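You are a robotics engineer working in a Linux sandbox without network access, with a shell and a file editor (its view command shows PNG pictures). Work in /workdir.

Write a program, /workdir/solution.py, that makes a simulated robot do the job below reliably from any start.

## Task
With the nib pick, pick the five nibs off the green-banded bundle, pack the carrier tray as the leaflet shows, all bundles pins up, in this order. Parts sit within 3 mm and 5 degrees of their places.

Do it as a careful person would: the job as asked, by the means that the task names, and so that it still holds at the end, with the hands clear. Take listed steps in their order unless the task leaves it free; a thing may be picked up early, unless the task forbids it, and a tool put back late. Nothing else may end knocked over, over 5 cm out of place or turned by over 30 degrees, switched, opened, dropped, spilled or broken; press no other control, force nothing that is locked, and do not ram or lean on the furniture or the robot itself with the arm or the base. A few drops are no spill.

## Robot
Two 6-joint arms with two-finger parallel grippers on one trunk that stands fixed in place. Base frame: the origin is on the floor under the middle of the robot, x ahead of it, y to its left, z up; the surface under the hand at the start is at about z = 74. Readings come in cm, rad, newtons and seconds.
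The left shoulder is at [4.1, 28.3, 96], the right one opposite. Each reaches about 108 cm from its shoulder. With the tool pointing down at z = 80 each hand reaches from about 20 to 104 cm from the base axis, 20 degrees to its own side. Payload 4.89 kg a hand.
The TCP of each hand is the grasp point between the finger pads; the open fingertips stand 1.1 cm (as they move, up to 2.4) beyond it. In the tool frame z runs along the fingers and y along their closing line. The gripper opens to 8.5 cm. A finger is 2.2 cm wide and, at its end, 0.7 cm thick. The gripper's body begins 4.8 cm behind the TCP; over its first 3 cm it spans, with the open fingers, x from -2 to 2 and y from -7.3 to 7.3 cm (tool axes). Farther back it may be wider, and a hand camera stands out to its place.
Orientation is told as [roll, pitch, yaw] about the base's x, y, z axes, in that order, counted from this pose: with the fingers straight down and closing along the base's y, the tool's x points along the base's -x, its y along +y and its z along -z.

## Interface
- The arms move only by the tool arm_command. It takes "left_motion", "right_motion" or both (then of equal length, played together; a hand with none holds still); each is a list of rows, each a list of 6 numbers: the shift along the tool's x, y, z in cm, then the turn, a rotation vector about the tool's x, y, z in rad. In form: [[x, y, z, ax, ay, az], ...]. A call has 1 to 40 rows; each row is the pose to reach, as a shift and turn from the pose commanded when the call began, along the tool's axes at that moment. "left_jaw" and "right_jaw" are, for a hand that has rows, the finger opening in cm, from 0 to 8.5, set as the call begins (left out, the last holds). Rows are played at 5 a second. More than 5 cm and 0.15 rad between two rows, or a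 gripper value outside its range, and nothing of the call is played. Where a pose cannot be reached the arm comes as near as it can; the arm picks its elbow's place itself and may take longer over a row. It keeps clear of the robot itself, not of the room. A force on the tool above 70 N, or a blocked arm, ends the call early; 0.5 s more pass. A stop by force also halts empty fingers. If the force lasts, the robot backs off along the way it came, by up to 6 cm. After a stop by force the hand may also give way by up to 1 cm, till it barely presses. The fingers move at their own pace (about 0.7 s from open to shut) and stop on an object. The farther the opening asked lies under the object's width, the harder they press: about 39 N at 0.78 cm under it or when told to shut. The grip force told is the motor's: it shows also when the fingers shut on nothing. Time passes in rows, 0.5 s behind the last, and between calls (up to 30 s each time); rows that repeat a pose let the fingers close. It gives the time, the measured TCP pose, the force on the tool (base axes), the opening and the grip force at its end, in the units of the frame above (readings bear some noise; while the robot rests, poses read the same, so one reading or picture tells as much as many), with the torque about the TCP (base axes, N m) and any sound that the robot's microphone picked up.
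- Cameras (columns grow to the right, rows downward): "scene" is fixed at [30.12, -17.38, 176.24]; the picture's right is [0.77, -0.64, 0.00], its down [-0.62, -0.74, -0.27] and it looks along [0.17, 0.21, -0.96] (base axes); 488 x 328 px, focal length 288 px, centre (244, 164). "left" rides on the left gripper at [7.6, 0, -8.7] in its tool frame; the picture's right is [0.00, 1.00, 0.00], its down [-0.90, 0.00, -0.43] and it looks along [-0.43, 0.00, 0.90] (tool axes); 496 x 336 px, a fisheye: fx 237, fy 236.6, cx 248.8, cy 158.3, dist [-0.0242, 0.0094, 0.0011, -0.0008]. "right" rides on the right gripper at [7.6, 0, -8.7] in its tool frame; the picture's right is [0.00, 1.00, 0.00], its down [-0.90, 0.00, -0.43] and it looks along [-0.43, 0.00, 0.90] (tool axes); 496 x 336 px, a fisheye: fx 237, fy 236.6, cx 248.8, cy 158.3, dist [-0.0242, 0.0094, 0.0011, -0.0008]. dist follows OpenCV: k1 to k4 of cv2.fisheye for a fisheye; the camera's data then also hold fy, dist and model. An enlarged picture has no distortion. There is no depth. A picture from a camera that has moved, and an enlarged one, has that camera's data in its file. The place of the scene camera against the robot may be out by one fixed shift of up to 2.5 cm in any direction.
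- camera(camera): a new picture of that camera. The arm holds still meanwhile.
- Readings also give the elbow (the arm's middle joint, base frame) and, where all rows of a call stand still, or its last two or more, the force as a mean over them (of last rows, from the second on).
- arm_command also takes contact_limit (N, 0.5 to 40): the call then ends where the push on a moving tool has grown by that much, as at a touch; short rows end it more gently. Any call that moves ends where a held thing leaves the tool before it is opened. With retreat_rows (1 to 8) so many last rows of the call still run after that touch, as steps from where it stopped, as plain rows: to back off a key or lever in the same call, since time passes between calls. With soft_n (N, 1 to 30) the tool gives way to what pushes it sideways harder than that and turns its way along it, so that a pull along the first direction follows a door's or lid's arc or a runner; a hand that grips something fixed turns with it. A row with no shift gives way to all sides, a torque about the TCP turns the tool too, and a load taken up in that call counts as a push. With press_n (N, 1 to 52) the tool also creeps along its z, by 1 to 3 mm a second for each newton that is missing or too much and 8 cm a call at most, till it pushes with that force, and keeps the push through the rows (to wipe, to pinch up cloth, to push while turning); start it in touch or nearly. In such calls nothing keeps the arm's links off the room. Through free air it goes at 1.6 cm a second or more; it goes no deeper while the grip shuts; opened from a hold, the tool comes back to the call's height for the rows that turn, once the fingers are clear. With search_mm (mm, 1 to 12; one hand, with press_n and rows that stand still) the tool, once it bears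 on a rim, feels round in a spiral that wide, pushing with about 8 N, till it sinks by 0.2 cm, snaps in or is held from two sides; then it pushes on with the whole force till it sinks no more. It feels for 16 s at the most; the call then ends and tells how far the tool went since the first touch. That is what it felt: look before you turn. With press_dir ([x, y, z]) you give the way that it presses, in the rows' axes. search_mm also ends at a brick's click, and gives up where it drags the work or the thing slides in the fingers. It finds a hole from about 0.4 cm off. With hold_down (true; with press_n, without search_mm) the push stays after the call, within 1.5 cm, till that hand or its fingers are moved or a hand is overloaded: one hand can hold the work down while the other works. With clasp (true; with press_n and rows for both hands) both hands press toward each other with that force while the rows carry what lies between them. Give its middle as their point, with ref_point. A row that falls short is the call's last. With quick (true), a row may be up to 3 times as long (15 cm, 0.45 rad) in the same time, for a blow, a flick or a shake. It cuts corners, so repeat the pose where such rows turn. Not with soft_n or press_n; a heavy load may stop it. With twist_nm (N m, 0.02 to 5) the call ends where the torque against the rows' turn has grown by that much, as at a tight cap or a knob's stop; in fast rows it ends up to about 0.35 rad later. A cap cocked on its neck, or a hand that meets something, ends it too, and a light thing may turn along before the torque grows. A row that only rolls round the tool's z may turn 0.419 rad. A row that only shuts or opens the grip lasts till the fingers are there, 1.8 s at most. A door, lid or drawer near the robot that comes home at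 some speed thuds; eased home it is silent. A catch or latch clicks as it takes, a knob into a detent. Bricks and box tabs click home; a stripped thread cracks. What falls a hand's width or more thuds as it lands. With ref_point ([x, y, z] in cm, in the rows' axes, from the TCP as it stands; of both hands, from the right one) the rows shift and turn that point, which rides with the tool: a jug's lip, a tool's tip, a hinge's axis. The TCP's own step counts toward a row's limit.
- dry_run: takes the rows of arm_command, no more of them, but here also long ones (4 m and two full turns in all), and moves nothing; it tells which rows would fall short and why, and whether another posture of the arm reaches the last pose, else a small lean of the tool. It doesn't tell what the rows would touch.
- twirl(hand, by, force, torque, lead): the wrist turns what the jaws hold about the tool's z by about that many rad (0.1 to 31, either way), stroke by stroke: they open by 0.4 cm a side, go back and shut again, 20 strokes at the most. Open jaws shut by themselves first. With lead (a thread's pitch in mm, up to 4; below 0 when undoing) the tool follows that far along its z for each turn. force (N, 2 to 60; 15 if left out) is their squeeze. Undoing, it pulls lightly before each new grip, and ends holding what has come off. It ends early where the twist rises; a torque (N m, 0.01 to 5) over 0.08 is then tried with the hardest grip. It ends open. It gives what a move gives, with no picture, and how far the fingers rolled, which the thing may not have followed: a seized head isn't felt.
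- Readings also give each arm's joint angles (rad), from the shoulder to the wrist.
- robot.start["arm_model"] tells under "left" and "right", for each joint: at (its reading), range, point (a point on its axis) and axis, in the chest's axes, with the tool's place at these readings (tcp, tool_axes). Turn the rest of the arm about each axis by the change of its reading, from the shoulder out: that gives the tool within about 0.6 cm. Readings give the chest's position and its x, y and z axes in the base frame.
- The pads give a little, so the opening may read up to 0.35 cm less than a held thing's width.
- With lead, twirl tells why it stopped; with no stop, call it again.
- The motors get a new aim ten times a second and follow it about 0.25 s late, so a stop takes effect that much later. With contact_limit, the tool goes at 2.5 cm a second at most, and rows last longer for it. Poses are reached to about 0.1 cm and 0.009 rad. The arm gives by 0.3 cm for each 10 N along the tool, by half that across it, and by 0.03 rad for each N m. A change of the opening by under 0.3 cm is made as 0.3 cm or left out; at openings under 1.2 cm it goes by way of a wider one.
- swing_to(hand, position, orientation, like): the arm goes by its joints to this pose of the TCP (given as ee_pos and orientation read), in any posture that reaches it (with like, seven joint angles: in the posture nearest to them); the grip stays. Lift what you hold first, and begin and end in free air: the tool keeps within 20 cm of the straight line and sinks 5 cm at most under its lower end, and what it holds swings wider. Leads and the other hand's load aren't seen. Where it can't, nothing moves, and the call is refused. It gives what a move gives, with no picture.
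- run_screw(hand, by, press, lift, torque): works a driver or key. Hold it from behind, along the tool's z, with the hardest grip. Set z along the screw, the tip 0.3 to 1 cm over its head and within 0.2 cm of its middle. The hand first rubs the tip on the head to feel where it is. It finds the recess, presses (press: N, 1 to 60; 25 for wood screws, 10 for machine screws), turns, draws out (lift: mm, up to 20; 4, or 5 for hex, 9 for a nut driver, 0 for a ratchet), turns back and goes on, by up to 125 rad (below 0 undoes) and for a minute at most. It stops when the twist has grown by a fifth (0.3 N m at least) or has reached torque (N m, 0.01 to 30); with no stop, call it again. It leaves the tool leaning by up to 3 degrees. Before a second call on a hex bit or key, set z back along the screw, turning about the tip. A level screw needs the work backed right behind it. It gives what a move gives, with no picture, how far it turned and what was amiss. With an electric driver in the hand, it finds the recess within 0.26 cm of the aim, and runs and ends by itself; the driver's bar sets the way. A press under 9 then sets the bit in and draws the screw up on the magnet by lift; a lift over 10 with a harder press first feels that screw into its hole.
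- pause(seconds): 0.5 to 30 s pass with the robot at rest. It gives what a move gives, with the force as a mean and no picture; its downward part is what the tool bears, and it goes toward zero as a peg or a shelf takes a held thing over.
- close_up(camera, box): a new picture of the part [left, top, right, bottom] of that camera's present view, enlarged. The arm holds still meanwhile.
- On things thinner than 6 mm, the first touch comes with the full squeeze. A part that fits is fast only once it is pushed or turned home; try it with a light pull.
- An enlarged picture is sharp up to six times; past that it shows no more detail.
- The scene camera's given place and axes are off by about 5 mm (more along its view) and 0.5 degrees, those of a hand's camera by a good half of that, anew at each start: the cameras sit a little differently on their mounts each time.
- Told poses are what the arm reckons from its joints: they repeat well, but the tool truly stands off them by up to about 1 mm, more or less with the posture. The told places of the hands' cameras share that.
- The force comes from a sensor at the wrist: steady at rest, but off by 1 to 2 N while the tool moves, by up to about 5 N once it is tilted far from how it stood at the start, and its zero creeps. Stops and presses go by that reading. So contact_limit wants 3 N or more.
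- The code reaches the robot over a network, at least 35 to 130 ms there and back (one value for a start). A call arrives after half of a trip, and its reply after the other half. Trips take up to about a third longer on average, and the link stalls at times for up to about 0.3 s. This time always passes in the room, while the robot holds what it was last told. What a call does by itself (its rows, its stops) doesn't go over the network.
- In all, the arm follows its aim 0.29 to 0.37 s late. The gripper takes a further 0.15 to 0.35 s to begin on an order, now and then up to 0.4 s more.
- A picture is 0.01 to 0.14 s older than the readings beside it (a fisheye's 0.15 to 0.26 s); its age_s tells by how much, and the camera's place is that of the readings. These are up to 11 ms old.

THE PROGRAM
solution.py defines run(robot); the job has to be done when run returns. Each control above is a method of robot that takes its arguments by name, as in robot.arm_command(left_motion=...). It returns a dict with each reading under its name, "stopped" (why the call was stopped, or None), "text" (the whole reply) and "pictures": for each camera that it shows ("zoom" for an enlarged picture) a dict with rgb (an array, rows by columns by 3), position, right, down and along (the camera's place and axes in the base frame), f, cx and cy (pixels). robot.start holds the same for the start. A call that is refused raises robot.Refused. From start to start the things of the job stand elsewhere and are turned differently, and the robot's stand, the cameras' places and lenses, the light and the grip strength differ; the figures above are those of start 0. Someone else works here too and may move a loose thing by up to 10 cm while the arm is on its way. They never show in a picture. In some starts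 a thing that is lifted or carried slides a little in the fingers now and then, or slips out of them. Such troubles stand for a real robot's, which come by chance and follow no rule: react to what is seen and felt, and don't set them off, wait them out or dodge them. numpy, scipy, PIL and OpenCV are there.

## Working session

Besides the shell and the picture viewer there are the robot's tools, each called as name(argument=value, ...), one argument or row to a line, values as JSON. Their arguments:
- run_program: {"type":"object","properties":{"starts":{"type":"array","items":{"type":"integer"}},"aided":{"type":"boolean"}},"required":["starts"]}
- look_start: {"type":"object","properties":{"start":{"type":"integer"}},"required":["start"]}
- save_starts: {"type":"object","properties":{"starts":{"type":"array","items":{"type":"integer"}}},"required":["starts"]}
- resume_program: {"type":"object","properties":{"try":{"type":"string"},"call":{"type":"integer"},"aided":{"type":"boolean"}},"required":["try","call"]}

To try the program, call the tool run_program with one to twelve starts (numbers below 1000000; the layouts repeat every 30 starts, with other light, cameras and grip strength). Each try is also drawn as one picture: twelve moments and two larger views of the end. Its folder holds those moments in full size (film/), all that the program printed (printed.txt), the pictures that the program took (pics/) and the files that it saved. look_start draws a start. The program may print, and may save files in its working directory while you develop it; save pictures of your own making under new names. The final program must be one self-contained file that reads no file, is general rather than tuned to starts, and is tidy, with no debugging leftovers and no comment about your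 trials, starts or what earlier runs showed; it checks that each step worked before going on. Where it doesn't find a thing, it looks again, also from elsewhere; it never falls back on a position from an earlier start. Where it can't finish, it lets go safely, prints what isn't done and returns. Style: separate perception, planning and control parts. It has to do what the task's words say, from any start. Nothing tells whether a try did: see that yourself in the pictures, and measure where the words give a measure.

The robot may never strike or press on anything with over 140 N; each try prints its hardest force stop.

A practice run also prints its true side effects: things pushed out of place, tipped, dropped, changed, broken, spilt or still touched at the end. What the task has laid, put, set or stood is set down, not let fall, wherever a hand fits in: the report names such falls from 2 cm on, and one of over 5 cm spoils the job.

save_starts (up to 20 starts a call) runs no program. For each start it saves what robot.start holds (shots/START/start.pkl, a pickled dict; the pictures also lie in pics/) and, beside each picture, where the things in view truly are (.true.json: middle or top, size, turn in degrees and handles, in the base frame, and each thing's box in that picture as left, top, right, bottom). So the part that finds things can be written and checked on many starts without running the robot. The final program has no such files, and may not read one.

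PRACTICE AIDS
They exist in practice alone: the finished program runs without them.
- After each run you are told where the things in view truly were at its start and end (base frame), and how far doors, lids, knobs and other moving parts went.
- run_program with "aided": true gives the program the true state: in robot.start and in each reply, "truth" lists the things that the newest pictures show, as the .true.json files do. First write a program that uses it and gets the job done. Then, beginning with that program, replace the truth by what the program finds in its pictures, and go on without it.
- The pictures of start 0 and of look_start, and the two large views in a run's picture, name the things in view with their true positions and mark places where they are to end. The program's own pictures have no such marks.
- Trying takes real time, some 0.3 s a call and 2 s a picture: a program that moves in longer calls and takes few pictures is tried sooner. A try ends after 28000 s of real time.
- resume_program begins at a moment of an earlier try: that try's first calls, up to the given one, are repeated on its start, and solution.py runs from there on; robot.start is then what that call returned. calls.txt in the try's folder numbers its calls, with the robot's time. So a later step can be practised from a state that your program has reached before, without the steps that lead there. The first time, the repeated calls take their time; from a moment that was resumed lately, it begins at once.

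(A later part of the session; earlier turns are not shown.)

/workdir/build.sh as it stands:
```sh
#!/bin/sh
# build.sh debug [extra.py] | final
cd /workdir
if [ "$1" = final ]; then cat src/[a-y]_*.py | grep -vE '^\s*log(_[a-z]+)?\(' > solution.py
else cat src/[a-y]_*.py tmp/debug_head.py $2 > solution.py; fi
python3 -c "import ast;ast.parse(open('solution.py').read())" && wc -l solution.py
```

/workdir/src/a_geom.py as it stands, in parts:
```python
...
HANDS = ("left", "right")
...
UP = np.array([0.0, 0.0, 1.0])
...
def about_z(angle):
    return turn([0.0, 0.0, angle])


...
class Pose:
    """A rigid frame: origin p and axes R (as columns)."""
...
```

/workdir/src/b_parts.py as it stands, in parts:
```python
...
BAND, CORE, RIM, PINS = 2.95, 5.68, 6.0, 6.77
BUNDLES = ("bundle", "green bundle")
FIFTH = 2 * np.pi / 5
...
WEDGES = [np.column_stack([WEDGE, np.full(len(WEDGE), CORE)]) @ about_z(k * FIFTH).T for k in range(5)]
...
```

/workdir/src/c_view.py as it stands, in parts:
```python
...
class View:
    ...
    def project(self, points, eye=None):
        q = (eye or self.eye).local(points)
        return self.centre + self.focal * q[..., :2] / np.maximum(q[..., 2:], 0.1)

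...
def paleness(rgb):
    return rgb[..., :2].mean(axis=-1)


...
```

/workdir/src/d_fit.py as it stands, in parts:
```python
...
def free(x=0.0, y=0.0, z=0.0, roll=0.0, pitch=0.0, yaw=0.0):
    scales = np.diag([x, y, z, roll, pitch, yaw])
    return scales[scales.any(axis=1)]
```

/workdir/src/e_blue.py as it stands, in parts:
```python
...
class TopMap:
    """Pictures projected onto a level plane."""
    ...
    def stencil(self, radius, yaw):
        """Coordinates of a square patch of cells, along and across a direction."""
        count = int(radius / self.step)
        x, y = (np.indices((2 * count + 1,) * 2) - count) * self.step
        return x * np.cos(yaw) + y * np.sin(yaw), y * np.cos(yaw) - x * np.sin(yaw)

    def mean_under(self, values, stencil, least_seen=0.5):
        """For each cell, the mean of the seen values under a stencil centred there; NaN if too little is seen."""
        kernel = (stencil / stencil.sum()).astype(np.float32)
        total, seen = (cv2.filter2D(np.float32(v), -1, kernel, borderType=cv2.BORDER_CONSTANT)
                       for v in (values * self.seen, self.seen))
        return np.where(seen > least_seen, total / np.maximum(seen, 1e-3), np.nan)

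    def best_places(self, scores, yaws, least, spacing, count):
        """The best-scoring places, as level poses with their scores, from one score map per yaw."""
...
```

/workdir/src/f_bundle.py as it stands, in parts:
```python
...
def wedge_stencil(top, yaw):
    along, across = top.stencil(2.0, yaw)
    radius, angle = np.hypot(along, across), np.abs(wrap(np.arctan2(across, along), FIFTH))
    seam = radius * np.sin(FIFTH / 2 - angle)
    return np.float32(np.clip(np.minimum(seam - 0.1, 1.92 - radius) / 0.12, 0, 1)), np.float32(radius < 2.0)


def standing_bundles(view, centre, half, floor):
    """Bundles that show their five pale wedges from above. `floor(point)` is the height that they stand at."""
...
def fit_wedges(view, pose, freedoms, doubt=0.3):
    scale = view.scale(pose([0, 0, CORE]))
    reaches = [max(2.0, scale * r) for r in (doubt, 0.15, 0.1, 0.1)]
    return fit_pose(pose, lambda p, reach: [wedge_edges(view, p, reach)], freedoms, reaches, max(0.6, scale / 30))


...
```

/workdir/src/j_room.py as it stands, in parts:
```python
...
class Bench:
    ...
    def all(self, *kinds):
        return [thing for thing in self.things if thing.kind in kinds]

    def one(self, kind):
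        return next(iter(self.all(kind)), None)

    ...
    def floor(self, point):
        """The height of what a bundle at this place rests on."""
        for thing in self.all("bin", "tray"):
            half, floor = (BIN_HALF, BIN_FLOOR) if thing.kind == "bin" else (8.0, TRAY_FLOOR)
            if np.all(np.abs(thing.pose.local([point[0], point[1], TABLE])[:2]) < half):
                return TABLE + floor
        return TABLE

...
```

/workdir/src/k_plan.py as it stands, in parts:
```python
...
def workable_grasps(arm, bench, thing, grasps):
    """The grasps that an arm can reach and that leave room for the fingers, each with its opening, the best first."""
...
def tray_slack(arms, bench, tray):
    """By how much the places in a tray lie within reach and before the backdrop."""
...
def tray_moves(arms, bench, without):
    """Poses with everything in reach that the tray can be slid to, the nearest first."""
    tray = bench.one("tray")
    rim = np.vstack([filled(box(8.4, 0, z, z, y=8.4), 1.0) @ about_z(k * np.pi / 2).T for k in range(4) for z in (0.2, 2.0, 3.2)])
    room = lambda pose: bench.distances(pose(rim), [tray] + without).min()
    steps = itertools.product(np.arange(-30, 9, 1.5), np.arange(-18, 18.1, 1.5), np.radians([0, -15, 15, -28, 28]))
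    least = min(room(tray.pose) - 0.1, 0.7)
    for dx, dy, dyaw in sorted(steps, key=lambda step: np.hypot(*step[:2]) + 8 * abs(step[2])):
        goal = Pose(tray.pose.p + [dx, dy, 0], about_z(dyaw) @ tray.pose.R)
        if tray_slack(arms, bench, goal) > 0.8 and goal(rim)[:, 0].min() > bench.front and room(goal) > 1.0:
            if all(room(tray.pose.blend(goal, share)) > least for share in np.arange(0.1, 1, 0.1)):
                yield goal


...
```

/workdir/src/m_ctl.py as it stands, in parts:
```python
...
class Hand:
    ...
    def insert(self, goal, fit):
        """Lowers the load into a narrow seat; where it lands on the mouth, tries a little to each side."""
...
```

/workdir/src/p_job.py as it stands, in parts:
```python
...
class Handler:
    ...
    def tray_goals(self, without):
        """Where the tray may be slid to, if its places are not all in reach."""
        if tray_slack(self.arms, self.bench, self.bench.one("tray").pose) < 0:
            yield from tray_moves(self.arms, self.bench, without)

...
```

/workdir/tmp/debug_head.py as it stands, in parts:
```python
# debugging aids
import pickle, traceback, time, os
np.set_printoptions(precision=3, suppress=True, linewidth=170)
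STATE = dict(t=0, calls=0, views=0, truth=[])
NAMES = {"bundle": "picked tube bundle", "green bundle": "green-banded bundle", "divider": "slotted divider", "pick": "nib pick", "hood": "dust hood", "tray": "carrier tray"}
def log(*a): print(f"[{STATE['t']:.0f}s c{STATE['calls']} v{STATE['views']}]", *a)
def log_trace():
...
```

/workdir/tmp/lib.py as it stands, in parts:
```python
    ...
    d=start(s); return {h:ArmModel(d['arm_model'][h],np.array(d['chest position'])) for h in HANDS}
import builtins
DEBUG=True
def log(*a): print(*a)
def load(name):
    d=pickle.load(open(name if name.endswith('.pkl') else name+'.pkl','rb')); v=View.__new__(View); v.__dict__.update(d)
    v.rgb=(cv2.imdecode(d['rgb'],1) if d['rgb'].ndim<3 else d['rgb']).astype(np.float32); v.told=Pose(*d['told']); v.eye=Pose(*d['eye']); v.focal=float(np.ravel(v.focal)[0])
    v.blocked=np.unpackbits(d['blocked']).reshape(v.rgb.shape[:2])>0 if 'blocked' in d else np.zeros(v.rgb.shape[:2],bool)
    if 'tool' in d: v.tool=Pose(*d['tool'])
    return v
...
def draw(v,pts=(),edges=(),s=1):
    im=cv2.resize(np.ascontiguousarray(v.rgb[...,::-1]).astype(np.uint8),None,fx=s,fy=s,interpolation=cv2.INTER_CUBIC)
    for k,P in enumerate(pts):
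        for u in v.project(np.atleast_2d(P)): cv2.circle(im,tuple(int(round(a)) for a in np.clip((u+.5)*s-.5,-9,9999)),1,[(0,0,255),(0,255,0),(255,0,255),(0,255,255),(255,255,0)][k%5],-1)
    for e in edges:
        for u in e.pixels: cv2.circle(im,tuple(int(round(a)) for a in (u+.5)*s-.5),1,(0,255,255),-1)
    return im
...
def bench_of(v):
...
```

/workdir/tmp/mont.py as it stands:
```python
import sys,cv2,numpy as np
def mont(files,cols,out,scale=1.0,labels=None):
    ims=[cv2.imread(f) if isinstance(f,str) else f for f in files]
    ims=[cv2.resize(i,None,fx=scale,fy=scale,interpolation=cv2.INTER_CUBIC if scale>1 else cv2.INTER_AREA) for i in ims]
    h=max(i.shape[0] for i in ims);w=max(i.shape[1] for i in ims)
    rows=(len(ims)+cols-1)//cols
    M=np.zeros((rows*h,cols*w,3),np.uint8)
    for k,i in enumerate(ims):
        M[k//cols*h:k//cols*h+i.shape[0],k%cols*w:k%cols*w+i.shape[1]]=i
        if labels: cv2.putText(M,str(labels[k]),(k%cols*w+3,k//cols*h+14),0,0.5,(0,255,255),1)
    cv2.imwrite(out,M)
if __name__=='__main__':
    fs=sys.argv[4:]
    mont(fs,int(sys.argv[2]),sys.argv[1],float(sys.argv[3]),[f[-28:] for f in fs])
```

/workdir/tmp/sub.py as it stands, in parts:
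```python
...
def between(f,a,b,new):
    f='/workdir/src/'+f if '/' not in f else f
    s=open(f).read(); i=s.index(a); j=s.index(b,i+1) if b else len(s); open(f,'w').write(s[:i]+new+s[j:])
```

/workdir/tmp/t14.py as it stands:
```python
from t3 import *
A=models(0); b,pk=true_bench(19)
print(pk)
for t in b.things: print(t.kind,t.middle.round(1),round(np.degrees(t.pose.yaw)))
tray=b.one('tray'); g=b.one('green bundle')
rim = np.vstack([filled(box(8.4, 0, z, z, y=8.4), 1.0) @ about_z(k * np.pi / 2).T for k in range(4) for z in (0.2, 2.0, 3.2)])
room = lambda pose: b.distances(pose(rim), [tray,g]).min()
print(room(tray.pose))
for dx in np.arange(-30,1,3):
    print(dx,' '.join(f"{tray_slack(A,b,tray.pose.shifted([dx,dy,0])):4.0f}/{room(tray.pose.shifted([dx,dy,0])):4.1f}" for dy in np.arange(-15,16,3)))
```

```bash
cd /workdir && python3 - <<'E'
import sys; sys.path.insert(0,'tmp'); from sub import *
between('k_plan.py',"    steps = itertools.product(np.arange(-30, 9, 1.5)","            if all(room(tray.pose.blend",
'''    steps = itertools.product(np.arange(-30, 9, 1.0), np.arange(-18, 18.1, 1.5), np.radians([0, -15, 15, -28, 28]))
    steps = sorted(steps, key=lambda step: np.hypot(*step[:2]) + 12 * abs(step[2]))
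    least = min(room(tray.pose) - 0.1, 0.5)
    for margin, (dx, dy, dyaw) in itertools.product((0.8, 0.1), steps):
        goal = Pose(tray.pose.p + [dx, dy, 0], about_z(dyaw) @ tray.pose.R)
        if tray_slack(arms, bench, goal) > margin and goal(rim)[:, 0].min() > bench.front and room(goal) > margin + 0.4:
''')
sub('p_job.py','self.bench.one("tray").pose) < 0:','self.bench.one("tray").pose) < -0.2:')
E
cat >> tmp/t14.py <<'E'
t0=time.time(); goal=next(tray_moves(A,b,[g]),None); print(goal and goal.p, time.time()-t0)
for h in HANDS: print(len(workable_grasps(A[h],b,tray,functools.partial(sliding_grasps,A[h],b,goal))))
E
python3 tmp/t14.py | tail -3; ./build.sh debug
```

```text
[79.4  0.3 74. ] 1.222839593887329
18
16
2383 solution.py
```

run_program(
  starts=[0,5,15],
  aided=true,
)

```text
start 0: the program ran to its end; ended at 570 s after 312 calls; force stops 0; side effects: none; picture: runs/016_start0/film.png
truly, at the start (base frame, cm): nib pick middle [48.0, -6.2, 75.7], turned -90.0 degrees; green-banded bundle middle [46.0, 9.0, 76.0], turned 159.0 degrees; carrier tray middle [70.9, -1.4, 76.2], turned 40.0 degrees; slotted divider middle [66.9, 24.0, 76.3], turned -90.0 degrees; slotted divider middle [70.3, 24.0, 76.3], turned -90.0 degrees; slotted divider middle [73.7, 24.0, 76.3], turned -90.0 degrees; slotted divider middle [77.1, 24.0, 76.3], turned -90.0 degrees; picked tube bundle middle [49.3, 32.6, 76.3], turned -79.0 degrees; picked tube bundle middle [57.0, 33.5, 77.7], turned -44.0 degrees; picked tube bundle middle [50.5, 22.2, 76.3], turned 88.0 degrees; picked tube bundle middle [58.2, 23.1, 76.3], turned -86.0 degrees; picked tube bundle middle [47.8, -28.4, 77.7], turned 74.0 degrees; picked tube bundle middle [55.6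, -27.8, 76.3], turned 97.0 degrees; picked tube bundle middle [48.5, -38.7, 76.3], turned -83.0 degrees; picked tube bundle middle [56.3, -38.2, 77.7], turned -166.0 degrees; dust hood middle [75.1, -26.3, 77.2], turned -83.0 degrees
truly, at the end (base frame, cm): 
ke green bundle [54.235  9.691 76.95 ] [54.235  9.691 80.53 ] [ 0.  0. -1.] 5.58
Could not yet put the green bundle in the middle: the green bundle is not where it was.
[541s c291 v73]   at persist:2206 > pack_green:2308 > pack_bundle:2295 > fetch:1984 > take:1965 > approach:1956 > check:1913 > confirm:1907
[543s c293 v74] looked for green bundle [54.235  9.691 76.   ] 0.0 [[54.3, 9.7, 77.0]]
[543s c293 v74] take green bundle [54.288  9.735 76.95 ] [54.288  9.735 80.53 ] [ 0.  0. -1.] 5.58
Could not yet put the green bundle in the middle: the green bundle is not where it was.
[546s c295 v75]   at persist:2206 > pack_green:2308 > pack_bundle:2295 > fetch:1984 > take:1965 > approach:1956 > check:1913 > confirm:1907
[548s c297 v76] looked for green bundle [54.288  9.735 76.   ] 0.0 [[54.3, 9.7, 77.0]]
[548s c297 v76] take green bundle [54.289  9.73  76.95 ] [54.289  9.73  80.53 ] [ 0.  0. -1.] 5.58
Could not yet put the green bundle in the middle: the green bundle is not where it was.
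[551s c299 v77]   at persist:2206 > pack_green:2308 > pack_bundle:2295 > fetch:1984 > take:1965 > approach:1956 > check:1913 > confirm:1907
[553s c301 v78] looked for green bundle [54.289  9.73  76.   ] 0.0 [[54.3, 9.7, 77.0]]
[553s c301 v78] take green bundle [54.28   9.736 76.95 ] [54.28   9.736 80.53 ] [ 0.  0. -1.] 5.58
Could not yet put the green bundle in the middle: the green bundle is not where it was.
[557s c303 v79]   at persist:2206 > pack_green:2308 > pack_bundle:2295 > fetch:1984 > take:1965 > approach:1956 > check:1913 > confirm:1907
[559s c305 v80] looked for green bundle [54.28   9.736 76.   ] 0.0 [[54.3, 9.7, 77.0]]
[559s c305 v80] take green bundle [54.273  9.742 76.95 ] [54.273  9.742 80.53 ] [ 0.  0. -1.] 5.58
Could not yet put the green bundle in the middle: the green bundle is not where it was.
[562s c307 v81]   at persist:2206 > pack_green:2308 > pack_bundle:2295 > fetch:1984 > take:1965 > approach:1956 > check:1913 > confirm:1907
[564s c309 v82] looked for green bundle [54.273  9.742 76.   ] 0.0 [[54.3, 9.7, 77.0]]
[564s c309 v82] take green bundle [54.272  9.743 76.95 ] [54.272  9.743 80.53 ] [ 0.  0. -1.] 5.58
Could not yet put the green bundle in the middle: the green bundle is not where it was.
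[567s c311 v83]   at persist:2206 > pack_green:2308 > pack_bundle:2295 > fetch:1984 > take:1965 > approach:1956 > check:1913 > confirm:1907
Not done: put the green bundle in the middle; pack the eight other bundles; fit the hood
[570s c312 v83] real 933 cpu 47

start 5: the program ran to its end; ended at 893 s after 479 calls; force stops 0; side effects: none; picture: runs/016_start5/film.png
truly, at the start (base frame, cm): nib pick middle [63.0, 3.8, 75.7], turned -90.0 degrees; green-banded bundle middle [70.0, 11.6, 76.0], turned 153.0 degrees; carrier tray middle [86.4, 11.9, 76.2], turned -22.0 degrees; slotted divider middle [81.9, 34.0, 76.3], turned -90.0 degrees; slotted divider middle [85.3, 34.0, 76.3], turned -90.0 degrees; slotted divider middle [88.7, 34.0, 76.3], turned -90.0 degrees; slotted divider middle [92.1, 34.0, 76.3], turned -90.0 degrees; picked tube bundle middle [65.6, 43.2, 76.3], turned -87.0 degrees; picked tube bundle middle [73.4, 43.1, 77.7], turned -51.0 degrees; picked tube bundle middle [65.4, 32.8, 76.3], turned 81.0 degrees; picked tube bundle middle [73.2, 32.7, 76.3], turned -94.0 degrees; picked tube bundle middle [63.1, -13.9, 77.7], turned 66.0 degrees; picked tube bundle middle [70.9, -14.4, 76.3], turned 89.0 degrees; picked tube bundle middle [62.4, -24.2, 76.3], turned -91.0 degrees; picked tube bundle middle [70.2, -24.8, 77.7], turned -174.0 degrees; dust hood middle [90.8, -14.8, 77.2], turned -92.0 degrees
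truly, at the end (base frame, cm): nib pick middle [63.1, 3.8, 75.7], turned -90.0 degrees; green-banded bundle middle [78.1, 5.9, 77.8], turned 16.0 degrees; carrier tray middle [78.3, 5.9, 76.2], turned -36.0 degrees; slotted divider middle [80.2, 4.5, 76.3], turned -126.0 degrees; slotted divider middle [76.3, 7.4, 76.3], turned -126.0 degrees; slotted divider middle [79.7, 7.9, 76.3], turned 144.0 degrees; slotted divider middle [76.8, 3.9, 76.3], turned 144.0 degrees; picked tube bundle middle [74.1, 8.8, 77.8], turned 14.0 degrees; picked tube bundle middle [77.1, 12.9, 77.8], turned -36.0 degrees; picked tube bundle middle [81.2, 10.0, 77.8], turned 15.0 degrees; picked tube bundle middle [85.1, 7.0, 77.8], turned 13.0 degrees; picked tube bundle middle [63.1, -13.9, 77.7], turned 66.0 degrees; picked tube bundle middle [70.9, -14.4, 76.3], turned -54.0 degrees; picked tube bundle middle [62.4, -24.2, 76.3], turned -72.0 degrees; picked tube bundle middle [79.4, -1.1, 77.8], turned -158.0 degrees; dust hood middle [90.8, -14.8, 77.2], turned -92.0 degrees
-1.] 5.58
Could not yet pack the eight other bundles: the bundle is not where it was.
[867s c462 v122]   at persist:2206 > pack_bundles:2319 > pack_bundle:2295 > fetch:1984 > take:1965 > approach:1956 > check:1913 > confirm:1907
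[869s c464 v123] looked for bundle [ 63.105 -13.921  76.   ] 0.0 [[77.2, 12.9, 77.3], [81.3, 10.0, 77.3], [74.2, 8.9, 77.3], [85.2, 7.0, 77.3], [79.4, -1.2, 77.4], [63.1, -13.9, 77.2], [62.4, -23.9, 76.3], [70.9, -14.7, 76.3]]
[869s c464 v123] take bundle [ 63.086 -13.937  77.25 ] [ 63.086 -13.937  80.83 ] [ 0.  0. -1.] 5.58
Could not yet pack the eight other bundles: the bundle is not where it was.
[873s c466 v124]   at persist:2206 > pack_bundles:2319 > pack_bundle:2295 > fetch:1984 > take:1965 > approach:1956 > check:1913 > confirm:1907
[875s c468 v125] looked for bundle [ 63.086 -13.937  76.   ] 0.0 [[77.2, 12.9, 77.3], [81.3, 10.0, 77.3], [74.2, 8.9, 77.3], [85.2, 7.0, 77.3], [79.4, -1.2, 77.4], [63.1, -13.9, 77.2], [62.4, -23.9, 76.3], [70.9, -14.7, 76.3]]
[875s c468 v125] take bundle [ 63.089 -13.896  77.25 ] [ 63.089 -13.896  80.83 ] [ 0.  0. -1.] 5.58
Could not yet pack the eight other bundles: the bundle is not where it was.
[878s c470 v126]   at persist:2206 > pack_bundles:2319 > pack_bundle:2295 > fetch:1984 > take:1965 > approach:1956 > check:1913 > confirm:1907
[880s c472 v127] looked for bundle [ 63.089 -13.896  76.   ] 0.0 [[77.2, 12.9, 77.3], [81.3, 10.0, 77.3], [74.2, 8.9, 77.3], [85.2, 7.0, 77.3], [79.4, -1.2, 77.4], [63.1, -13.9, 77.2], [62.4, -23.9, 76.3], [70.9, -14.7, 76.3]]
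[880s c472 v127] take bundle [ 63.079 -13.919  77.25 ] [ 63.079 -13.919  80.83 ] [ 0.  0. -1.] 5.58
Could not yet pack the eight other bundles: the bundle is not where it was.
[884s c474 v128]   at persist:2206 > pack_bundles:2319 > pack_bundle:2295 > fetch:1984 > take:1965 > approach:1956 > check:1913 > confirm:1907
[886s c476 v129] looked for bundle [ 63.079 -13.919  76.   ] 0.0 [[77.2, 12.9, 77.3], [81.3, 10.0, 77.3], [74.2, 8.9, 77.3], [85.2, 7.0, 77.3], [79.4, -1.2, 77.4], [63.1, -13.9, 77.2], [62.4, -23.9, 76.3], [70.9, -14.7, 76.3]]
[886s c476 v129] take bundle [ 63.093 -13.904  77.25 ] [ 63.093 -13.904  80.83 ] [ 0.  0. -1.] 5.58
Could not yet pack the eight other bundles: the bundle is not where it was.
[890s c478 v130]   at persist:2206 > pack_bundles:2319 > pack_bundle:2295 > fetch:1984 > take:1965 > approach:1956 > check:1913 > confirm:1907
Not done: pack the eight other bundles; fit the hood
[893s c479 v130] real 1440 cpu 81

start 15: the program ran to its end; ended at 823 s after 465 calls; force stops 0; side effects: none; picture: runs/016_start15/film.png
truly, at the start (base frame, cm): nib pick middle [58.0, -16.2, 75.7], turned -90.0 degrees; green-banded bundle middle [59.2, -4.9, 76.0], turned 174.0 degrees; carrier tray middle [76.6, -7.4, 76.2], turned 131.0 degrees; slotted divider middle [73.5, 14.6, 74.1], turned -91.0 degrees; slotted divider middle [80.3, 14.0, 76.3], turned -90.0 degrees; slotted divider middle [83.7, 14.0, 76.3], turned -90.0 degrees; slotted divider middle [87.1, 14.0, 76.3], turned -90.0 degrees; picked tube bundle middle [59.0, 28.1, 76.3], turned -92.0 degrees; picked tube bundle middle [66.7, 27.2, 77.7], turned -57.0 degrees; picked tube bundle middle [57.8, 17.8, 76.3], turned 75.0 degrees; picked tube bundle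 middle [65.5, 16.8, 76.3], turned -99.0 degrees; picked tube bundle middle [56.8, -37.9, 77.7], turned 71.0 degrees; picked tube bundle middle [64.6, -37.6, 76.3], turned 94.0 degrees; picked tube bundle middle [57.1, -48.2, 76.3], turned -86.0 degrees; picked tube bundle middle [64.9, -48.0, 77.7], turned -169.0 degrees; dust hood middle [82.6, -39.1, 77.2], turned -81.0 degrees
truly, at the end (base frame, cm): nib pick middle [57.9, -16.0, 75.7], turned -90.0 degrees; green-banded bundle middle [61.1, 3.6, 77.4], turned 150.0 degrees; carrier tray middle [75.6, -5.8, 76.2], turned 131.0 degrees; slotted divider middle [73.5, 14.6, 74.1], turned -91.0 degrees; slotted divider middle [77.3, -7.7, 76.3], turned -139.0 degrees; slotted divider middle [83.7, 14.0, 76.3], turned -90.0 degrees; slotted divider middle [87.1, 14.0, 76.3], turned -90.0 degrees; picked tube bundle middle [59.0, 28.1, 76.3], turned -92.0 degrees; picked tube bundle middle [66.7, 27.2, 77.7], turned -57.0 degrees; picked tube bundle middle [57.8, 17.8, 76.3], turned 75.0 degrees; picked tube bundle middle [65.5, 16.8, 76.3], turned -99.0 degrees; picked tube bundle middle [56.8, -37.9, 77.7], turned 71.0 degrees; picked tube bundle middle [64.6, -37.6, 76.3], turned 94.0 degrees; picked tube bundle middle [57.1, -48.2, 76.3], turned -86.0 degrees; picked tube bundle middle [64.9, -48.0, 77.7], turned -169.0 degrees; dust hood middle [82.6, -39.1, 77.2], turned -81.0 degrees
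ge [ 0.03 -0.    0.  ] [ 0.  0. -0.] vs truth [ 0.12 -0.   -2.15] yaw 40.6/131.0 tilt 0.0/0
[754s c446 v100] gap 1.04
[758s c449 v100]    reply left stopped in row 5 (left hand): CONTACT [-0.035  0.07  -1.17 ] [ 0.  -0.5 -0.4] 1.04 []
[765s c454 v101] refit tray 0.94
[765s c454 v101]   seen tray [75.56 -5.76 74.  ] change [-0.13  0.07  0.  ] [0.  0.  0.1] vs truth [-0.04  0.04 -2.2 ] yaw 40.8/131.0 tilt 0.0/0
Could not yet fit the dividers: the right hand has no way to grasp the divider.
[765s c454 v101]   at persist:2206 > pack_dividers:2287 > stand_up:2020 > take:1965 > approach:1952
[770s c456 v102] looked for divider [73.537 14.597 76.   ] 0.0 [[87.3, 13.9, 76.1], [83.9, 13.9, 76.1], [78.2, -9.3, 76.0], [73.5, 14.6, 74.1]]
Could not yet fit the dividers: the right hand has no way to grasp the divider.
[770s c456 v102]   at persist:2206 > pack_dividers:2287 > stand_up:2020 > take:1965 > approach:1952
[780s c458 v103] looked for divider [73.519 14.589 76.   ] 0.0 [[87.3, 13.9, 76.1], [83.9, 13.9, 76.1], [78.2, -9.3, 76.0], [73.5, 14.6, 74.1]]
Could not yet fit the dividers: the right hand has no way to grasp the divider.
[780s c458 v103]   at persist:2206 > pack_dividers:2287 > stand_up:2020 > take:1965 > approach:1952
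[790s c460 v104] looked for divider [73.52  14.586 76.   ] 0.0 [[87.3, 13.9, 76.1], [83.9, 13.9, 76.1], [78.2, -9.3, 76.0], [73.5, 14.6, 74.1]]
Could not yet fit the dividers: the right hand has no way to grasp the divider.
[790s c460 v104]   at persist:2206 > pack_dividers:2287 > stand_up:2020 > take:1965 > approach:1952
[801s c462 v105] looked for divider [73.519 14.586 76.   ] 0.0 [[87.3, 13.9, 76.1], [83.9, 13.9, 76.1], [78.2, -9.3, 76.0], [73.5, 14.6, 74.1]]
Could not yet fit the dividers: the right hand has no way to grasp the divider.
[801s c462 v105]   at persist:2206 > pack_dividers:2287 > stand_up:2020 > take:1965 > approach:1952
[810s c464 v106] looked for divider [73.528 14.587 76.   ] 0.0 [[87.3, 13.9, 76.1], [83.9, 13.9, 76.1], [78.2, -9.3, 76.0], [73.5, 14.6, 74.1]]
Could not yet fit the dividers: the right hand has no way to grasp the divider.
[810s c464 v106]   at persist:2206 > pack_dividers:2287 > stand_up:2020 > take:1965 > approach:1952
[823s c465 v106]    reply left fell short [-0.23 -0.15 -0.38] [0.2 0.4 0.4] 8.51 left joints allow a turn about the tool's z of: [2.618, -3.316]
Not done: fit the dividers; put the green bundle in the middle; pack the eight other bundles; fit the hood
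[823s c465 v106] real 1411 cpu 118
```

```bash
cd /workdir && cut -c1-230 runs/016_start0/printed.txt | grep -v "looked for" | sed -n 1,135p | awk 'NR>3' | grep -vE "star \[|cap share|refit_held pick|swept|floor at|seen pick" | head -100
```

```text
[104s c51 v22] refit bin 0.98
[110s c54 v23] refit bin 0.81
[121s c59 v25] STEP pick the nibs off the green bundle
[121s c59 v25] take green bundle [46.468  8.908 76.   ] [45.21   9.398 76.8  ] [ 0.659 -0.256 -0.707] 5.58
[135s c61 v26] refit green bundle 1.0
[135s c61 v26]   seen green bundle [45.93  9.13 76.  ] change [-0.14  0.05  0.  ] [-0.2  0.   0. ] vs truth [-0.07  0.13  0.  ] yaw 0.0/159.0 tilt 90.0/90
[142s c64 v26] gap 4.03
[150s c66 v26] take pick [47.955 -6.224 75.7  ] [47.955 -7.224 77.   ] [ 0.     0.707 -0.707] 2.59
[155s c68 v27] refit pick 1.0
[162s c71 v27] gap 1.04
[172s c78 v29] cap [52.825  0.125 87.785] reliefs [11.664 11.924 11.324  9.939 10.694]
[201s c98 v32] cap [52.761  0.158 87.742] reliefs [ 0.564 11.402 10.781 11.41  11.054]
[226s c115 v35] cap [52.777  0.142 87.734] reliefs [ 0.592  0.635 10.682 10.372 10.584]
[251s c133 v38] cap [52.754  0.206 87.703] reliefs [ 0.511  0.542  0.744  9.75  11.606]
[274s c149 v41] cap [52.767  0.101 87.773] reliefs [ 0.445  0.669  0.649 11.773 11.683]
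[300s c167 v44] cap [52.767  0.164 87.751] reliefs [ 0.539  0.568  0.687 11.294  0.466]
[322s c183 v47] cap [52.769  0.206 87.699] reliefs [ 0.412  0.608  0.592 11.768  0.452]
[345s c199 v50] cap [52.767  0.201 87.706] reliefs [0.596 0.526 0.673 0.557 0.429]
[355s c204 v51]    reply right stopped in row 11 (right hand): CONTACT [ 0.571  0.025 -0.61 ] [1.2 1.4 0.5] 1.04 []
[355s c204 v51] set down pick [47.955 -6.224 75.7  ] 0.02
[360s c208 v52] refit pick 1.0
[376s c212 v52]    reply left stopped in row 12 (left hand): CONTACT [ 0.636  0.028 -0.709] [-0.6 -2.9  0.7] 4.03 []
[376s c212 v52] set down green bundle [54.281  9.718 74.   ] 0.13
[381s c215 v52] STEP put the pick back
[381s c215 v52] STEP fit the dividers
[381s c215 v52] take divider [66.904 24.204 76.1  ] [66.904 24.204 78.893] [ 0.  0. -1.] 1.85
[388s c217 v53] refit divider 1.0
[388s c217 v53]   seen divider [66.95 24.09 76.38] change [ 0.04 -0.11  0.28] [0. 0. 0.] vs truth [0.05 0.09 0.08] yaw 89.9/-90.0 tilt 0.0/0
[396s c220 v53] gap 0.3
[404s c224 v54] refit_held divider 1.0
[404s c224 v54]   seen divider [72.43 -3.34 81.98] change [ 0.    0.03 -0.01] [ 0.   0.  -0.1] vs truth [0.03 0.06 0.08] yaw -140.0/40.0 tilt 0.2/0
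[404s c225 v55] refit tray 0.74
[404s c225 v55]   seen tray [70.98 -1.41 74.12] change [0.12 0.   0.  ] [ 0.   0.  -0.1] vs truth [ 0.08 -0.01 -2.08] yaw 40.3/40.0 tilt 0.0/0
[413s c227 v55]    reply left stopped in row 29 (left hand): CONTACT [ 0.022  0.017 -0.857] [-0.3 -0.7  1.4] 0.3 []
[413s c227 v55] inserted -0.04
[413s c227 v55] lowered divider -0.04
[420s c232 v56] refit tray 0.84
[420s c232 v56]   seen tray [70.93 -1.36 74.12] change [-0.05  0.05  0.  ] [ 0.   0.  -0.1] vs truth [ 0.03  0.14 -2.08] yaw 40.2/40.0 tilt 0.0/0
[420s c233 v57] refit divider 0.94
[420s c233 v57]   seen divider [72.58 -3.31 76.42] change [ 0.03 -0.04 -0.  ] [ 0.   0.  -0.1] vs truth [-0.02 -0.01  0.12] yaw -139.9/40.0 tilt 0.0/0
[420s c233 v57] misfit divider 0.05
[420s c233 v57] take divider [70.32  24.205 76.1  ] [70.32  24.205 78.893] [ 0.  0. -1.] 1.85
[430s c236 v58] refit divider 1.0
[430s c236 v58]   seen divider [70.35 24.07 76.35] change [ 0.03 -0.14  0.25] [0.  0.  0.1] vs truth [0.05 0.07 0.05] yaw 90.0/-90.0 tilt 0.0/0
[437s c239 v58] gap 0.3
[446s c243 v59] refit_held divider 1.0
[446s c243 v59]   seen divider [69.27  0.49 82.03] change [-0.04  0.02 -0.  ] [-0.   0.  -0.1] vs truth [-0.03  0.09  0.03] yaw -139.8/40.0 tilt 0.1/0
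[446s c244 v60] refit tray 0.8
[446s c244 v60]   seen tray [70.9  -1.34 74.12] change [-0.03  0.02  0.  ] [ 0.  0. -0.] vs truth [ 0.    0.16 -2.08] yaw 40.2/40.0 tilt 0.0/0
[454s c246 v60]    reply left stopped in row 29 (left hand): CONTACT [ 0.049 -0.086 -0.836] [ 0.3 -0.6  0.8] 0.3 []
[454s c246 v60] inserted -0.06
[454s c246 v60] lowered divider -0.06
[461s c251 v61] refit tray 0.9
[461s c251 v61]   seen tray [70.96 -1.4  74.12] change [ 0.06 -0.06  0.  ] [ 0.  0. -0.] vs truth [ 0.06  0.1  -2.08] yaw 40.2/40.0 tilt 0.0/0
[461s c252 v62] refit divider 0.94
[461s c252 v62]   seen divider [69.35  0.51 76.42] change [-0.  0.  0.] [ 0.  0. -0.] vs truth [0.05 0.01 0.12] yaw -139.9/40.0 tilt 0.0/0
[461s c252 v62] misfit divider 0.0
[461s c252 v62] take divider [73.748 24.18  76.1  ] [73.748 24.18  78.893] [ 0.  0. -1.] 1.85
[467s c254 v63] refit divider 0.96
[467s c254 v63]   seen divider [73.7  24.02 76.34] change [-0.05 -0.16  0.24] [0. 0. 0.] vs truth [0.   0.02 0.04] yaw 89.9/-90.0 tilt 0.0/180
[474s c257 v63] gap 0.3
[482s c261 v64] refit_held divider 1.0
[482s c261 v64]   seen divider [72.81  0.36 82.  ] change [-0.01  0.1  -0.02] [0.1 0.  0.1] vs truth [ 0.01  0.16 -0.  ] yaw -49.6/130.0 tilt 0.1/180
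[482s c262 v65] refit tray 0.73
[482s c262 v65]   seen tray [71.03 -1.32 74.12] change [0.07 0.08 0.  ] [0. 0. 0.] vs truth [ 0.13  0.18 -2.08] yaw 40.2/40.0 tilt 0.0/0
[490s c264 v65]    reply left stopped in row 30 (left hand): CONTACT [ 0.007 -0.07  -0.803] [-0.2 -1.   0.7] 0.3 []
[490s c264 v65] inserted -0.1
[490s c264 v65] lowered divider -0.1
[498s c269 v66] refit tray 0.92
[498s c269 v66]   seen tray [70.97 -1.38 74.12] change [-0.06 -0.06  0.  ] [0. 0. 0.] vs truth [ 0.07  0.02 -2.08] yaw 40.2/40.0 tilt 0.0/0
[498s c270 v67] refit divider 1.0
[498s c270 v67]   seen divider [72.9   0.25 76.42] change [0.02 0.02 0.  ] [ 0.   0.  -0.2] vs truth [0.   0.05 0.12] yaw -49.6/130.0 tilt 0.0/180
[498s c270 v67] misfit divider 0.03
[498s c270 v67] take divider [77.192 24.181 76.1  ] [77.192 24.181 78.893] [ 0.  0. -1.] 1.85
[506s c273 v68] refit divider 0.96
[506s c273 v68]   seen divider [77.11 24.01 76.34] change [-0.08 -0.17  0.24] [0.  0.  0.1] vs truth [0.01 0.01 0.04] yaw 89.9/-90.0 tilt 0.0/180
```

```bash
cd /workdir && python3 - <<'E'
import sys; sys.path.insert(0,'tmp'); from sub import *
sub('tmp/debug_head.py','''def log(*a): print(f"[{STATE['t']:.0f}s c{STATE['calls']} v{STATE['views']}]", *a)''',
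'''import builtins
def log(*a):
    with open('log.txt', 'a') as f: builtins.print(f"[{STATE['t']:.0f} c{STATE['calls']} v{STATE['views']}]", *a, file=f)
def print(s):
    log(s); STATE['prints'] = STATE.get('prints', 0) + 1
    if STATE['prints'] < 5 or not s.startswith('Could'): builtins.print(f"[{STATE['t']:.0f} c{STATE['calls']}]", s)''')
sub('tmp/debug_head.py','import pickle, traceback, time, os','import pickle, traceback, time')
E
grep -n "v7[0-3]\]" runs/016_start0/printed.txt | cut -c1-200 | tail -12; cat > tmp/t15.py <<'E'
from lib import *
import sys
ims=[]
for n in sys.argv[1:]:
    v=load('runs/'+n); b=bench_of(v)
    t=min(b.all(*BUNDLES),key=lambda t:np.linalg.norm(v.project(t.middle)-248))
    print(t.pose.p, t.pose.R[:,2], [x['centre'] for x in v.truth if 'bundle' in x['name']])
    top = TopMap([v], b.floor(t.pose.p) + CORE, t.pose.p, 3.5, 0.1)
    print([p.p for p in standing_bundles(v,t.pose.p,1.5,b.floor)])
    im=draw(v,[t.pose(np.vstack(WEDGES))]); im[v.blocked]//=2; ims.append(im)
cv2.imwrite('tmp/a.png',np.hstack(ims))
E
python3 tmp/t15.py 016_start0/v073 016_start5/v122 016_start5/v130
```

```text
147:[521s c281 v70]   seen tray [70.92 -1.41 74.12] change [-0.05 -0.03  0.  ] [0. 0. 0.] vs truth [ 0.02 -0.01 -2.08] yaw 40.3/40.0 tilt 0.0/0
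148:[530s c283 v70]    reply left stopped in row 30 (left hand): CONTACT [ 0.061  0.041 -0.806] [ 0.8 -0.4  1.3] 0.3 []
149:[530s c283 v70] inserted -0.09
150:[530s c283 v70] lowered divider -0.09
151:[537s c288 v71] refit tray 0.91
152:[537s c288 v71]   seen tray [70.99 -1.35 74.12] change [0.07 0.06 0.  ] [ 0.  0. -0.] 
153:[537s c289 v72] refit divider 0.89
154:[537s c289 v72]   seen divider [69.05 -3.   76.42] change [-0.03 -0.03  0.  ] [ 0.   0.  -0.1] 
155:[537s c289 v72] misfit divider 0.04
156:[537s c289 v72] STEP put the green bundle in the middle
157:[537s c289 v72] take green bundle [54.235  9.691 76.95 ] [54.235  9.691 80.53 ] [ 0.  0. -1.] 5.58
159:[541s c291 v73]   at persist:2206 > pack_green:2308 > pack_bundle:2295 > fetch:1984 > take:1965 > approach:1956 > check:1913 > confirm:1907
[54.235  9.691 74.   ] [0. 0. 1.] []
[]
[ 63.105 -13.921  74.3  ] [0. 0. 1.] [[78.1, 5.9, 77.8], [74.1, 8.8, 77.8], [77.1, 12.9, 77.8], [81.2, 10.0, 77.8], [85.1, 7.0, 77.8], [63.1, -13.9, 77.7], [70.9, -14.4, 76.3], [62.4, -24.2, 76.3], [79.4, -1.1, 77.8]]
[]
[ 63.093 -13.904  74.3  ] [0. 0. 1.] [[78.1, 5.9, 77.8], [74.1, 8.8, 77.8], [77.1, 12.9, 77.8], [81.2, 10.0, 77.8], [85.1, 7.0, 77.8], [63.1, -13.9, 77.7], [70.9, -14.4, 76.3], [62.4, -24.2, 76.3], [79.4, -1.1, 77.8]]
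[]
```

View /workdir/tmp/a.png

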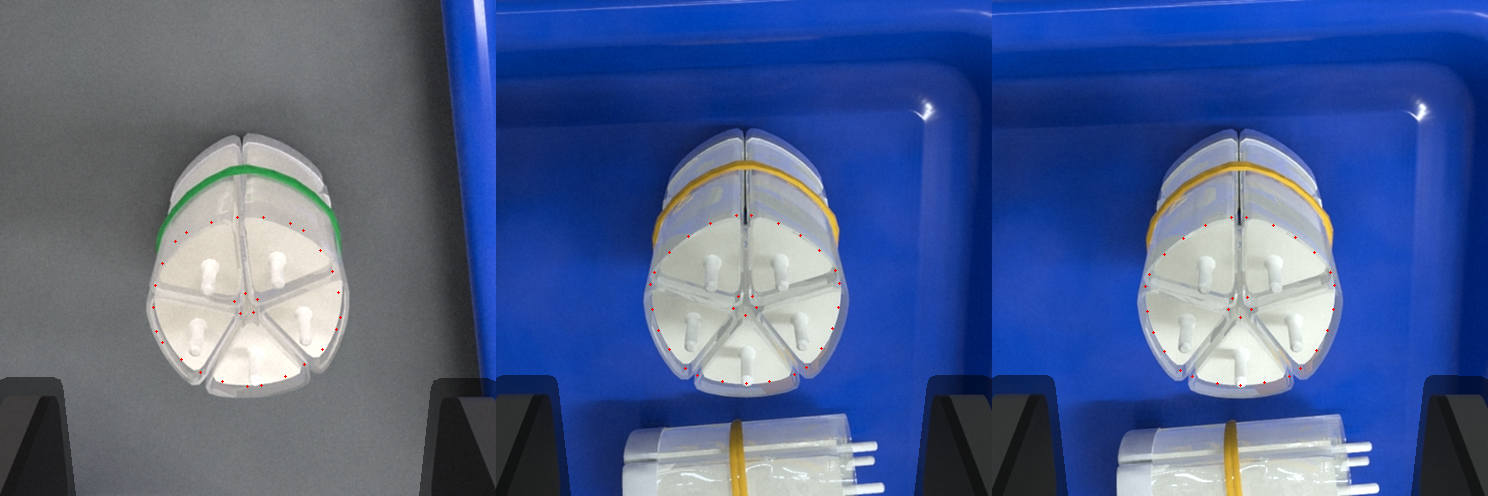

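```bash
cd /workdir && cat > tmp/t16.py <<'E'
from lib import *
import sys
def scores_of(view,centre,half,floor):
    top = TopMap([view], floor(centre) + CORE, centre, half + 2.0, 0.1)
    image = np.float32(paleness(top.rgb))
    yaws, scores,parts = np.arange(0, FIFTH - 0.01, np.radians(6)), [],[]
    for yaw in yaws:
        wedges, disc = wedge_stencil(top, yaw)
        mean = lambda values, stencil: top.mean_under(values, stencil, 0.6)
        bright, level = mean(image, wedges), mean(image, disc)
        inner = disc * (np.hypot(*top.stencil(2.0, 0.0)) < 1.5)
        seams = (bright - mean(image, inner * (1 - wedges))) / (bright + 20)
        spread = np.sqrt(np.maximum(mean(image ** 2, wedges) - bright ** 2, 0)) / (bright + 20)
        scores.append(np.minimum(seams, (bright - level) / (bright + 20) * 3) - spread); parts.append([seams,(bright - level) / (bright + 20) * 3,spread])
    S=np.nan_to_num(np.array(scores),nan=-9); k=np.unravel_index(S.argmax(),S.shape)
    return top.best_places(scores,yaws,-1,3,1)[0], np.array(parts)[k[0],:,k[1],k[2]]
for n in sys.argv[1:]:
    v=load('runs/'+n); b=bench_of(v)
    t=min(b.all(*BUNDLES),key=lambda t:np.linalg.norm(v.project(t.middle)-248))
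    (p,s),parts=scores_of(v,t.pose.p,1.5,b.floor); p.p=p.p-UP*CORE
    q,sh=fit_wedges(v,p,free(x=.3,y=.3,yaw=.1),.25)
    print(n,t.pose.p,p.p,round(s,3),parts,q.p,sh)
E
python3 tmp/t16.py 016_start0/v073 016_start5/v122 016_start5/v130; grep -n "seen.* bundle" runs/016_start5/printed.txt | cut -c1-170 | head -40
```

```text
016_start0/v073 [54.235  9.691 74.   ] [54.235  9.791 74.   ] 0.05 [0.119 0.135 0.07 ] [54.279  9.741 74.   ] 0.7637614678899083
016_start5/v122 [ 63.105 -13.921  74.3  ] [ 63.105 -13.921  74.3  ] 0.022 [0.114 0.157 0.092] [ 63.106 -13.889  74.3  ] 0.786697247706422
016_start5/v130 [ 63.093 -13.904  74.3  ] [ 63.093 -13.904  74.3  ] 0.022 [0.113 0.162 0.092] [ 63.077 -13.892  74.3  ] 0.7889908256880734
21:[156s c72 v31]   seen green bundle [69.97 11.63 76.  ] change [0.01 0.01 0.  ] [-0.3  0.   0. ] vs truth [-0.03  0.03  0.  ] yaw 0.0/153.0 tilt 90.0/90
179:[561s c311 v83]   seen green bundle [65.8  20.11 77.39] change [ 0.04 -0.03  0.  ] [  -0.    -0.  -179.8] vs truth [ 0.1  -0.09 -0.01] yaw 0.4/0.0 tilt 0.0/0
182:[572s c317 v84]   seen green bundle [78.36  5.97 85.96] change [-0.03  0.01  0.03] [0.1 1.4 0. ] vs truth [ 0.16 -0.03  0.06] yaw 15.3/15.0 tilt 1.4/1
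190:[587s c326 v87]   seen green bundle [78.22  5.89 77.79] change [-0.05  0.02  0.  ] [0.  0.  1.2] vs truth [ 0.12 -0.01 -0.01] yaw 16.1/16.0 tilt 0.0/0
194:[591s c328 v88]   seen bundle [73.42 43.04 77.69] change [-0.05 -0.01  0.  ] [ 0.   0.  -0.1] vs truth [ 0.02 -0.06 -0.01] yaw 20.8/-51.0 tilt 0.0/0
197:[604s c334 v89]   seen bundle [77.27 12.88 86.1 ] change [-0.05 -0.02  0.12] [ 0.8  1.4 -0. ] vs truth [ 0.07 -0.12  0.1 ] yaw 35.6/-36.0 tilt 1.3/0
205:[619s c343 v92]   seen bundle [77.19 12.81 77.79] change [-0.01 -0.02  0.  ] [0. 0. 0.] vs truth [ 0.09 -0.09 -0.01] yaw 35.8/-36.0 tilt 0.0/0
209:[626s c345 v93]   seen bundle [65.47 32.84 76.3 ] change [0.   0.03 0.  ] [0.3 0.  0. ] vs truth [0.07 0.04 0.  ] yaw 0.0/33.0 tilt 90.0/90
214:[653s c357 v94]   seen bundle [66.77 33.86 77.69] change [ 0.03 -0.04 -0.  ] [  -0.   -0. -180.] vs truth [ 0.07 -0.04 -0.01] yaw 0.0/0.0 tilt 0.0/0
217:[666s c363 v95]   seen bundle [81.36  9.86 85.99] change [-0.01 -0.    0.03] [ 0.2  1.3 -0. ] vs truth [ 0.16 -0.04  0.09] yaw 14.7/14.0 tilt 1.4/0
225:[681s c372 v98]   seen bundle [81.25  9.95 77.79] change [0.04 0.06 0.  ] [ 0.  0. -0.] vs truth [ 0.05 -0.05 -0.01] yaw 14.9/15.0 tilt 0.0/0
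229:[688s c374 v99]   seen bundle [65.57 43.15 76.3 ] change [ 0.01 -0.05  0.  ] [-1.4  0.   0. ] vs truth [-0.03 -0.05  0.  ] yaw 0.0/-82.0 tilt 90.0/90
234:[716s c386 v100]   seen bundle [67.17 43.54 77.69] change [ 0.05 -0.04 -0.  ] [  0.    0.  179.7] vs truth [ 0.07 -0.06 -0.01] yaw -0.5/0.0 tilt 0.0/0
237:[730s c392 v101]   seen bundle [74.38  8.84 85.99] change [ 0.02 -0.01 -0.1 ] [0.2 1.5 0. ] vs truth [ 0.18  0.04 -0.01] yaw 14.3/14.0 tilt 1.5/0
245:[745s c401 v104]   seen bundle [74.23  8.8  77.79] change [-0.06 -0.    0.  ] [0.  0.  0.1] vs truth [ 0.13  0.   -0.01] yaw 14.5/14.0 tilt 0.0/0
249:[752s c403 v105]   seen bundle [73.22 32.59 76.3 ] change [-0.09 -0.04  0.  ] [0.3 0.  0. ] vs truth [ 0.02 -0.11  0.  ] yaw 0.0/165.0 tilt 90.0/90
254:[781s c415 v106]   seen bundle [71.78 32.97 77.69] change [ 0.05 -0.01 -0.  ] [  -0.    -0.  -179.9] vs truth [ 0.08 -0.03 -0.01] yaw -0.4/0.0 tilt 0.0/0
257:[794s c421 v107]   seen bundle [85.28  6.9  85.99] change [-0.02 -0.01 -0.02] [0.1 1.5 0.1] vs truth [ 0.18  0.   -0.01] yaw 14.4/14.0 tilt 1.5/0
265:[809s c430 v110]   seen bundle [85.14  6.92 77.79] change [-0.06 -0.01  0.  ] [ 0.   0.  -0.7] vs truth [ 0.04 -0.08 -0.01] yaw 13.6/13.0 tilt 0.0/0
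276:[829s c441 v115]   seen bundle [ 70.16 -24.8   77.69] change [-0.01 -0.01  0.  ] [0.  0.  0.3] vs truth [-0.04 -0.   -0.01] yaw 42.5/-174.0 tilt 0.0/0
279:[842s c447 v116]   seen bundle [79.28 -1.29 85.83] change [ 0.07 -0.09 -0.13] [-0.2 -0.1 -0.1] vs truth [-0.02 -0.09 -0.07] yaw 57.2/-159.0 tilt 0.5/0
287:[857s c456 v119]   seen bundle [79.36 -1.18 77.79] change [ 0.   -0.11  0.  ] [0.  0.  1.1] vs truth [-0.04 -0.08 -0.01] yaw 58.7/-158.0 tilt 0.0/0
```

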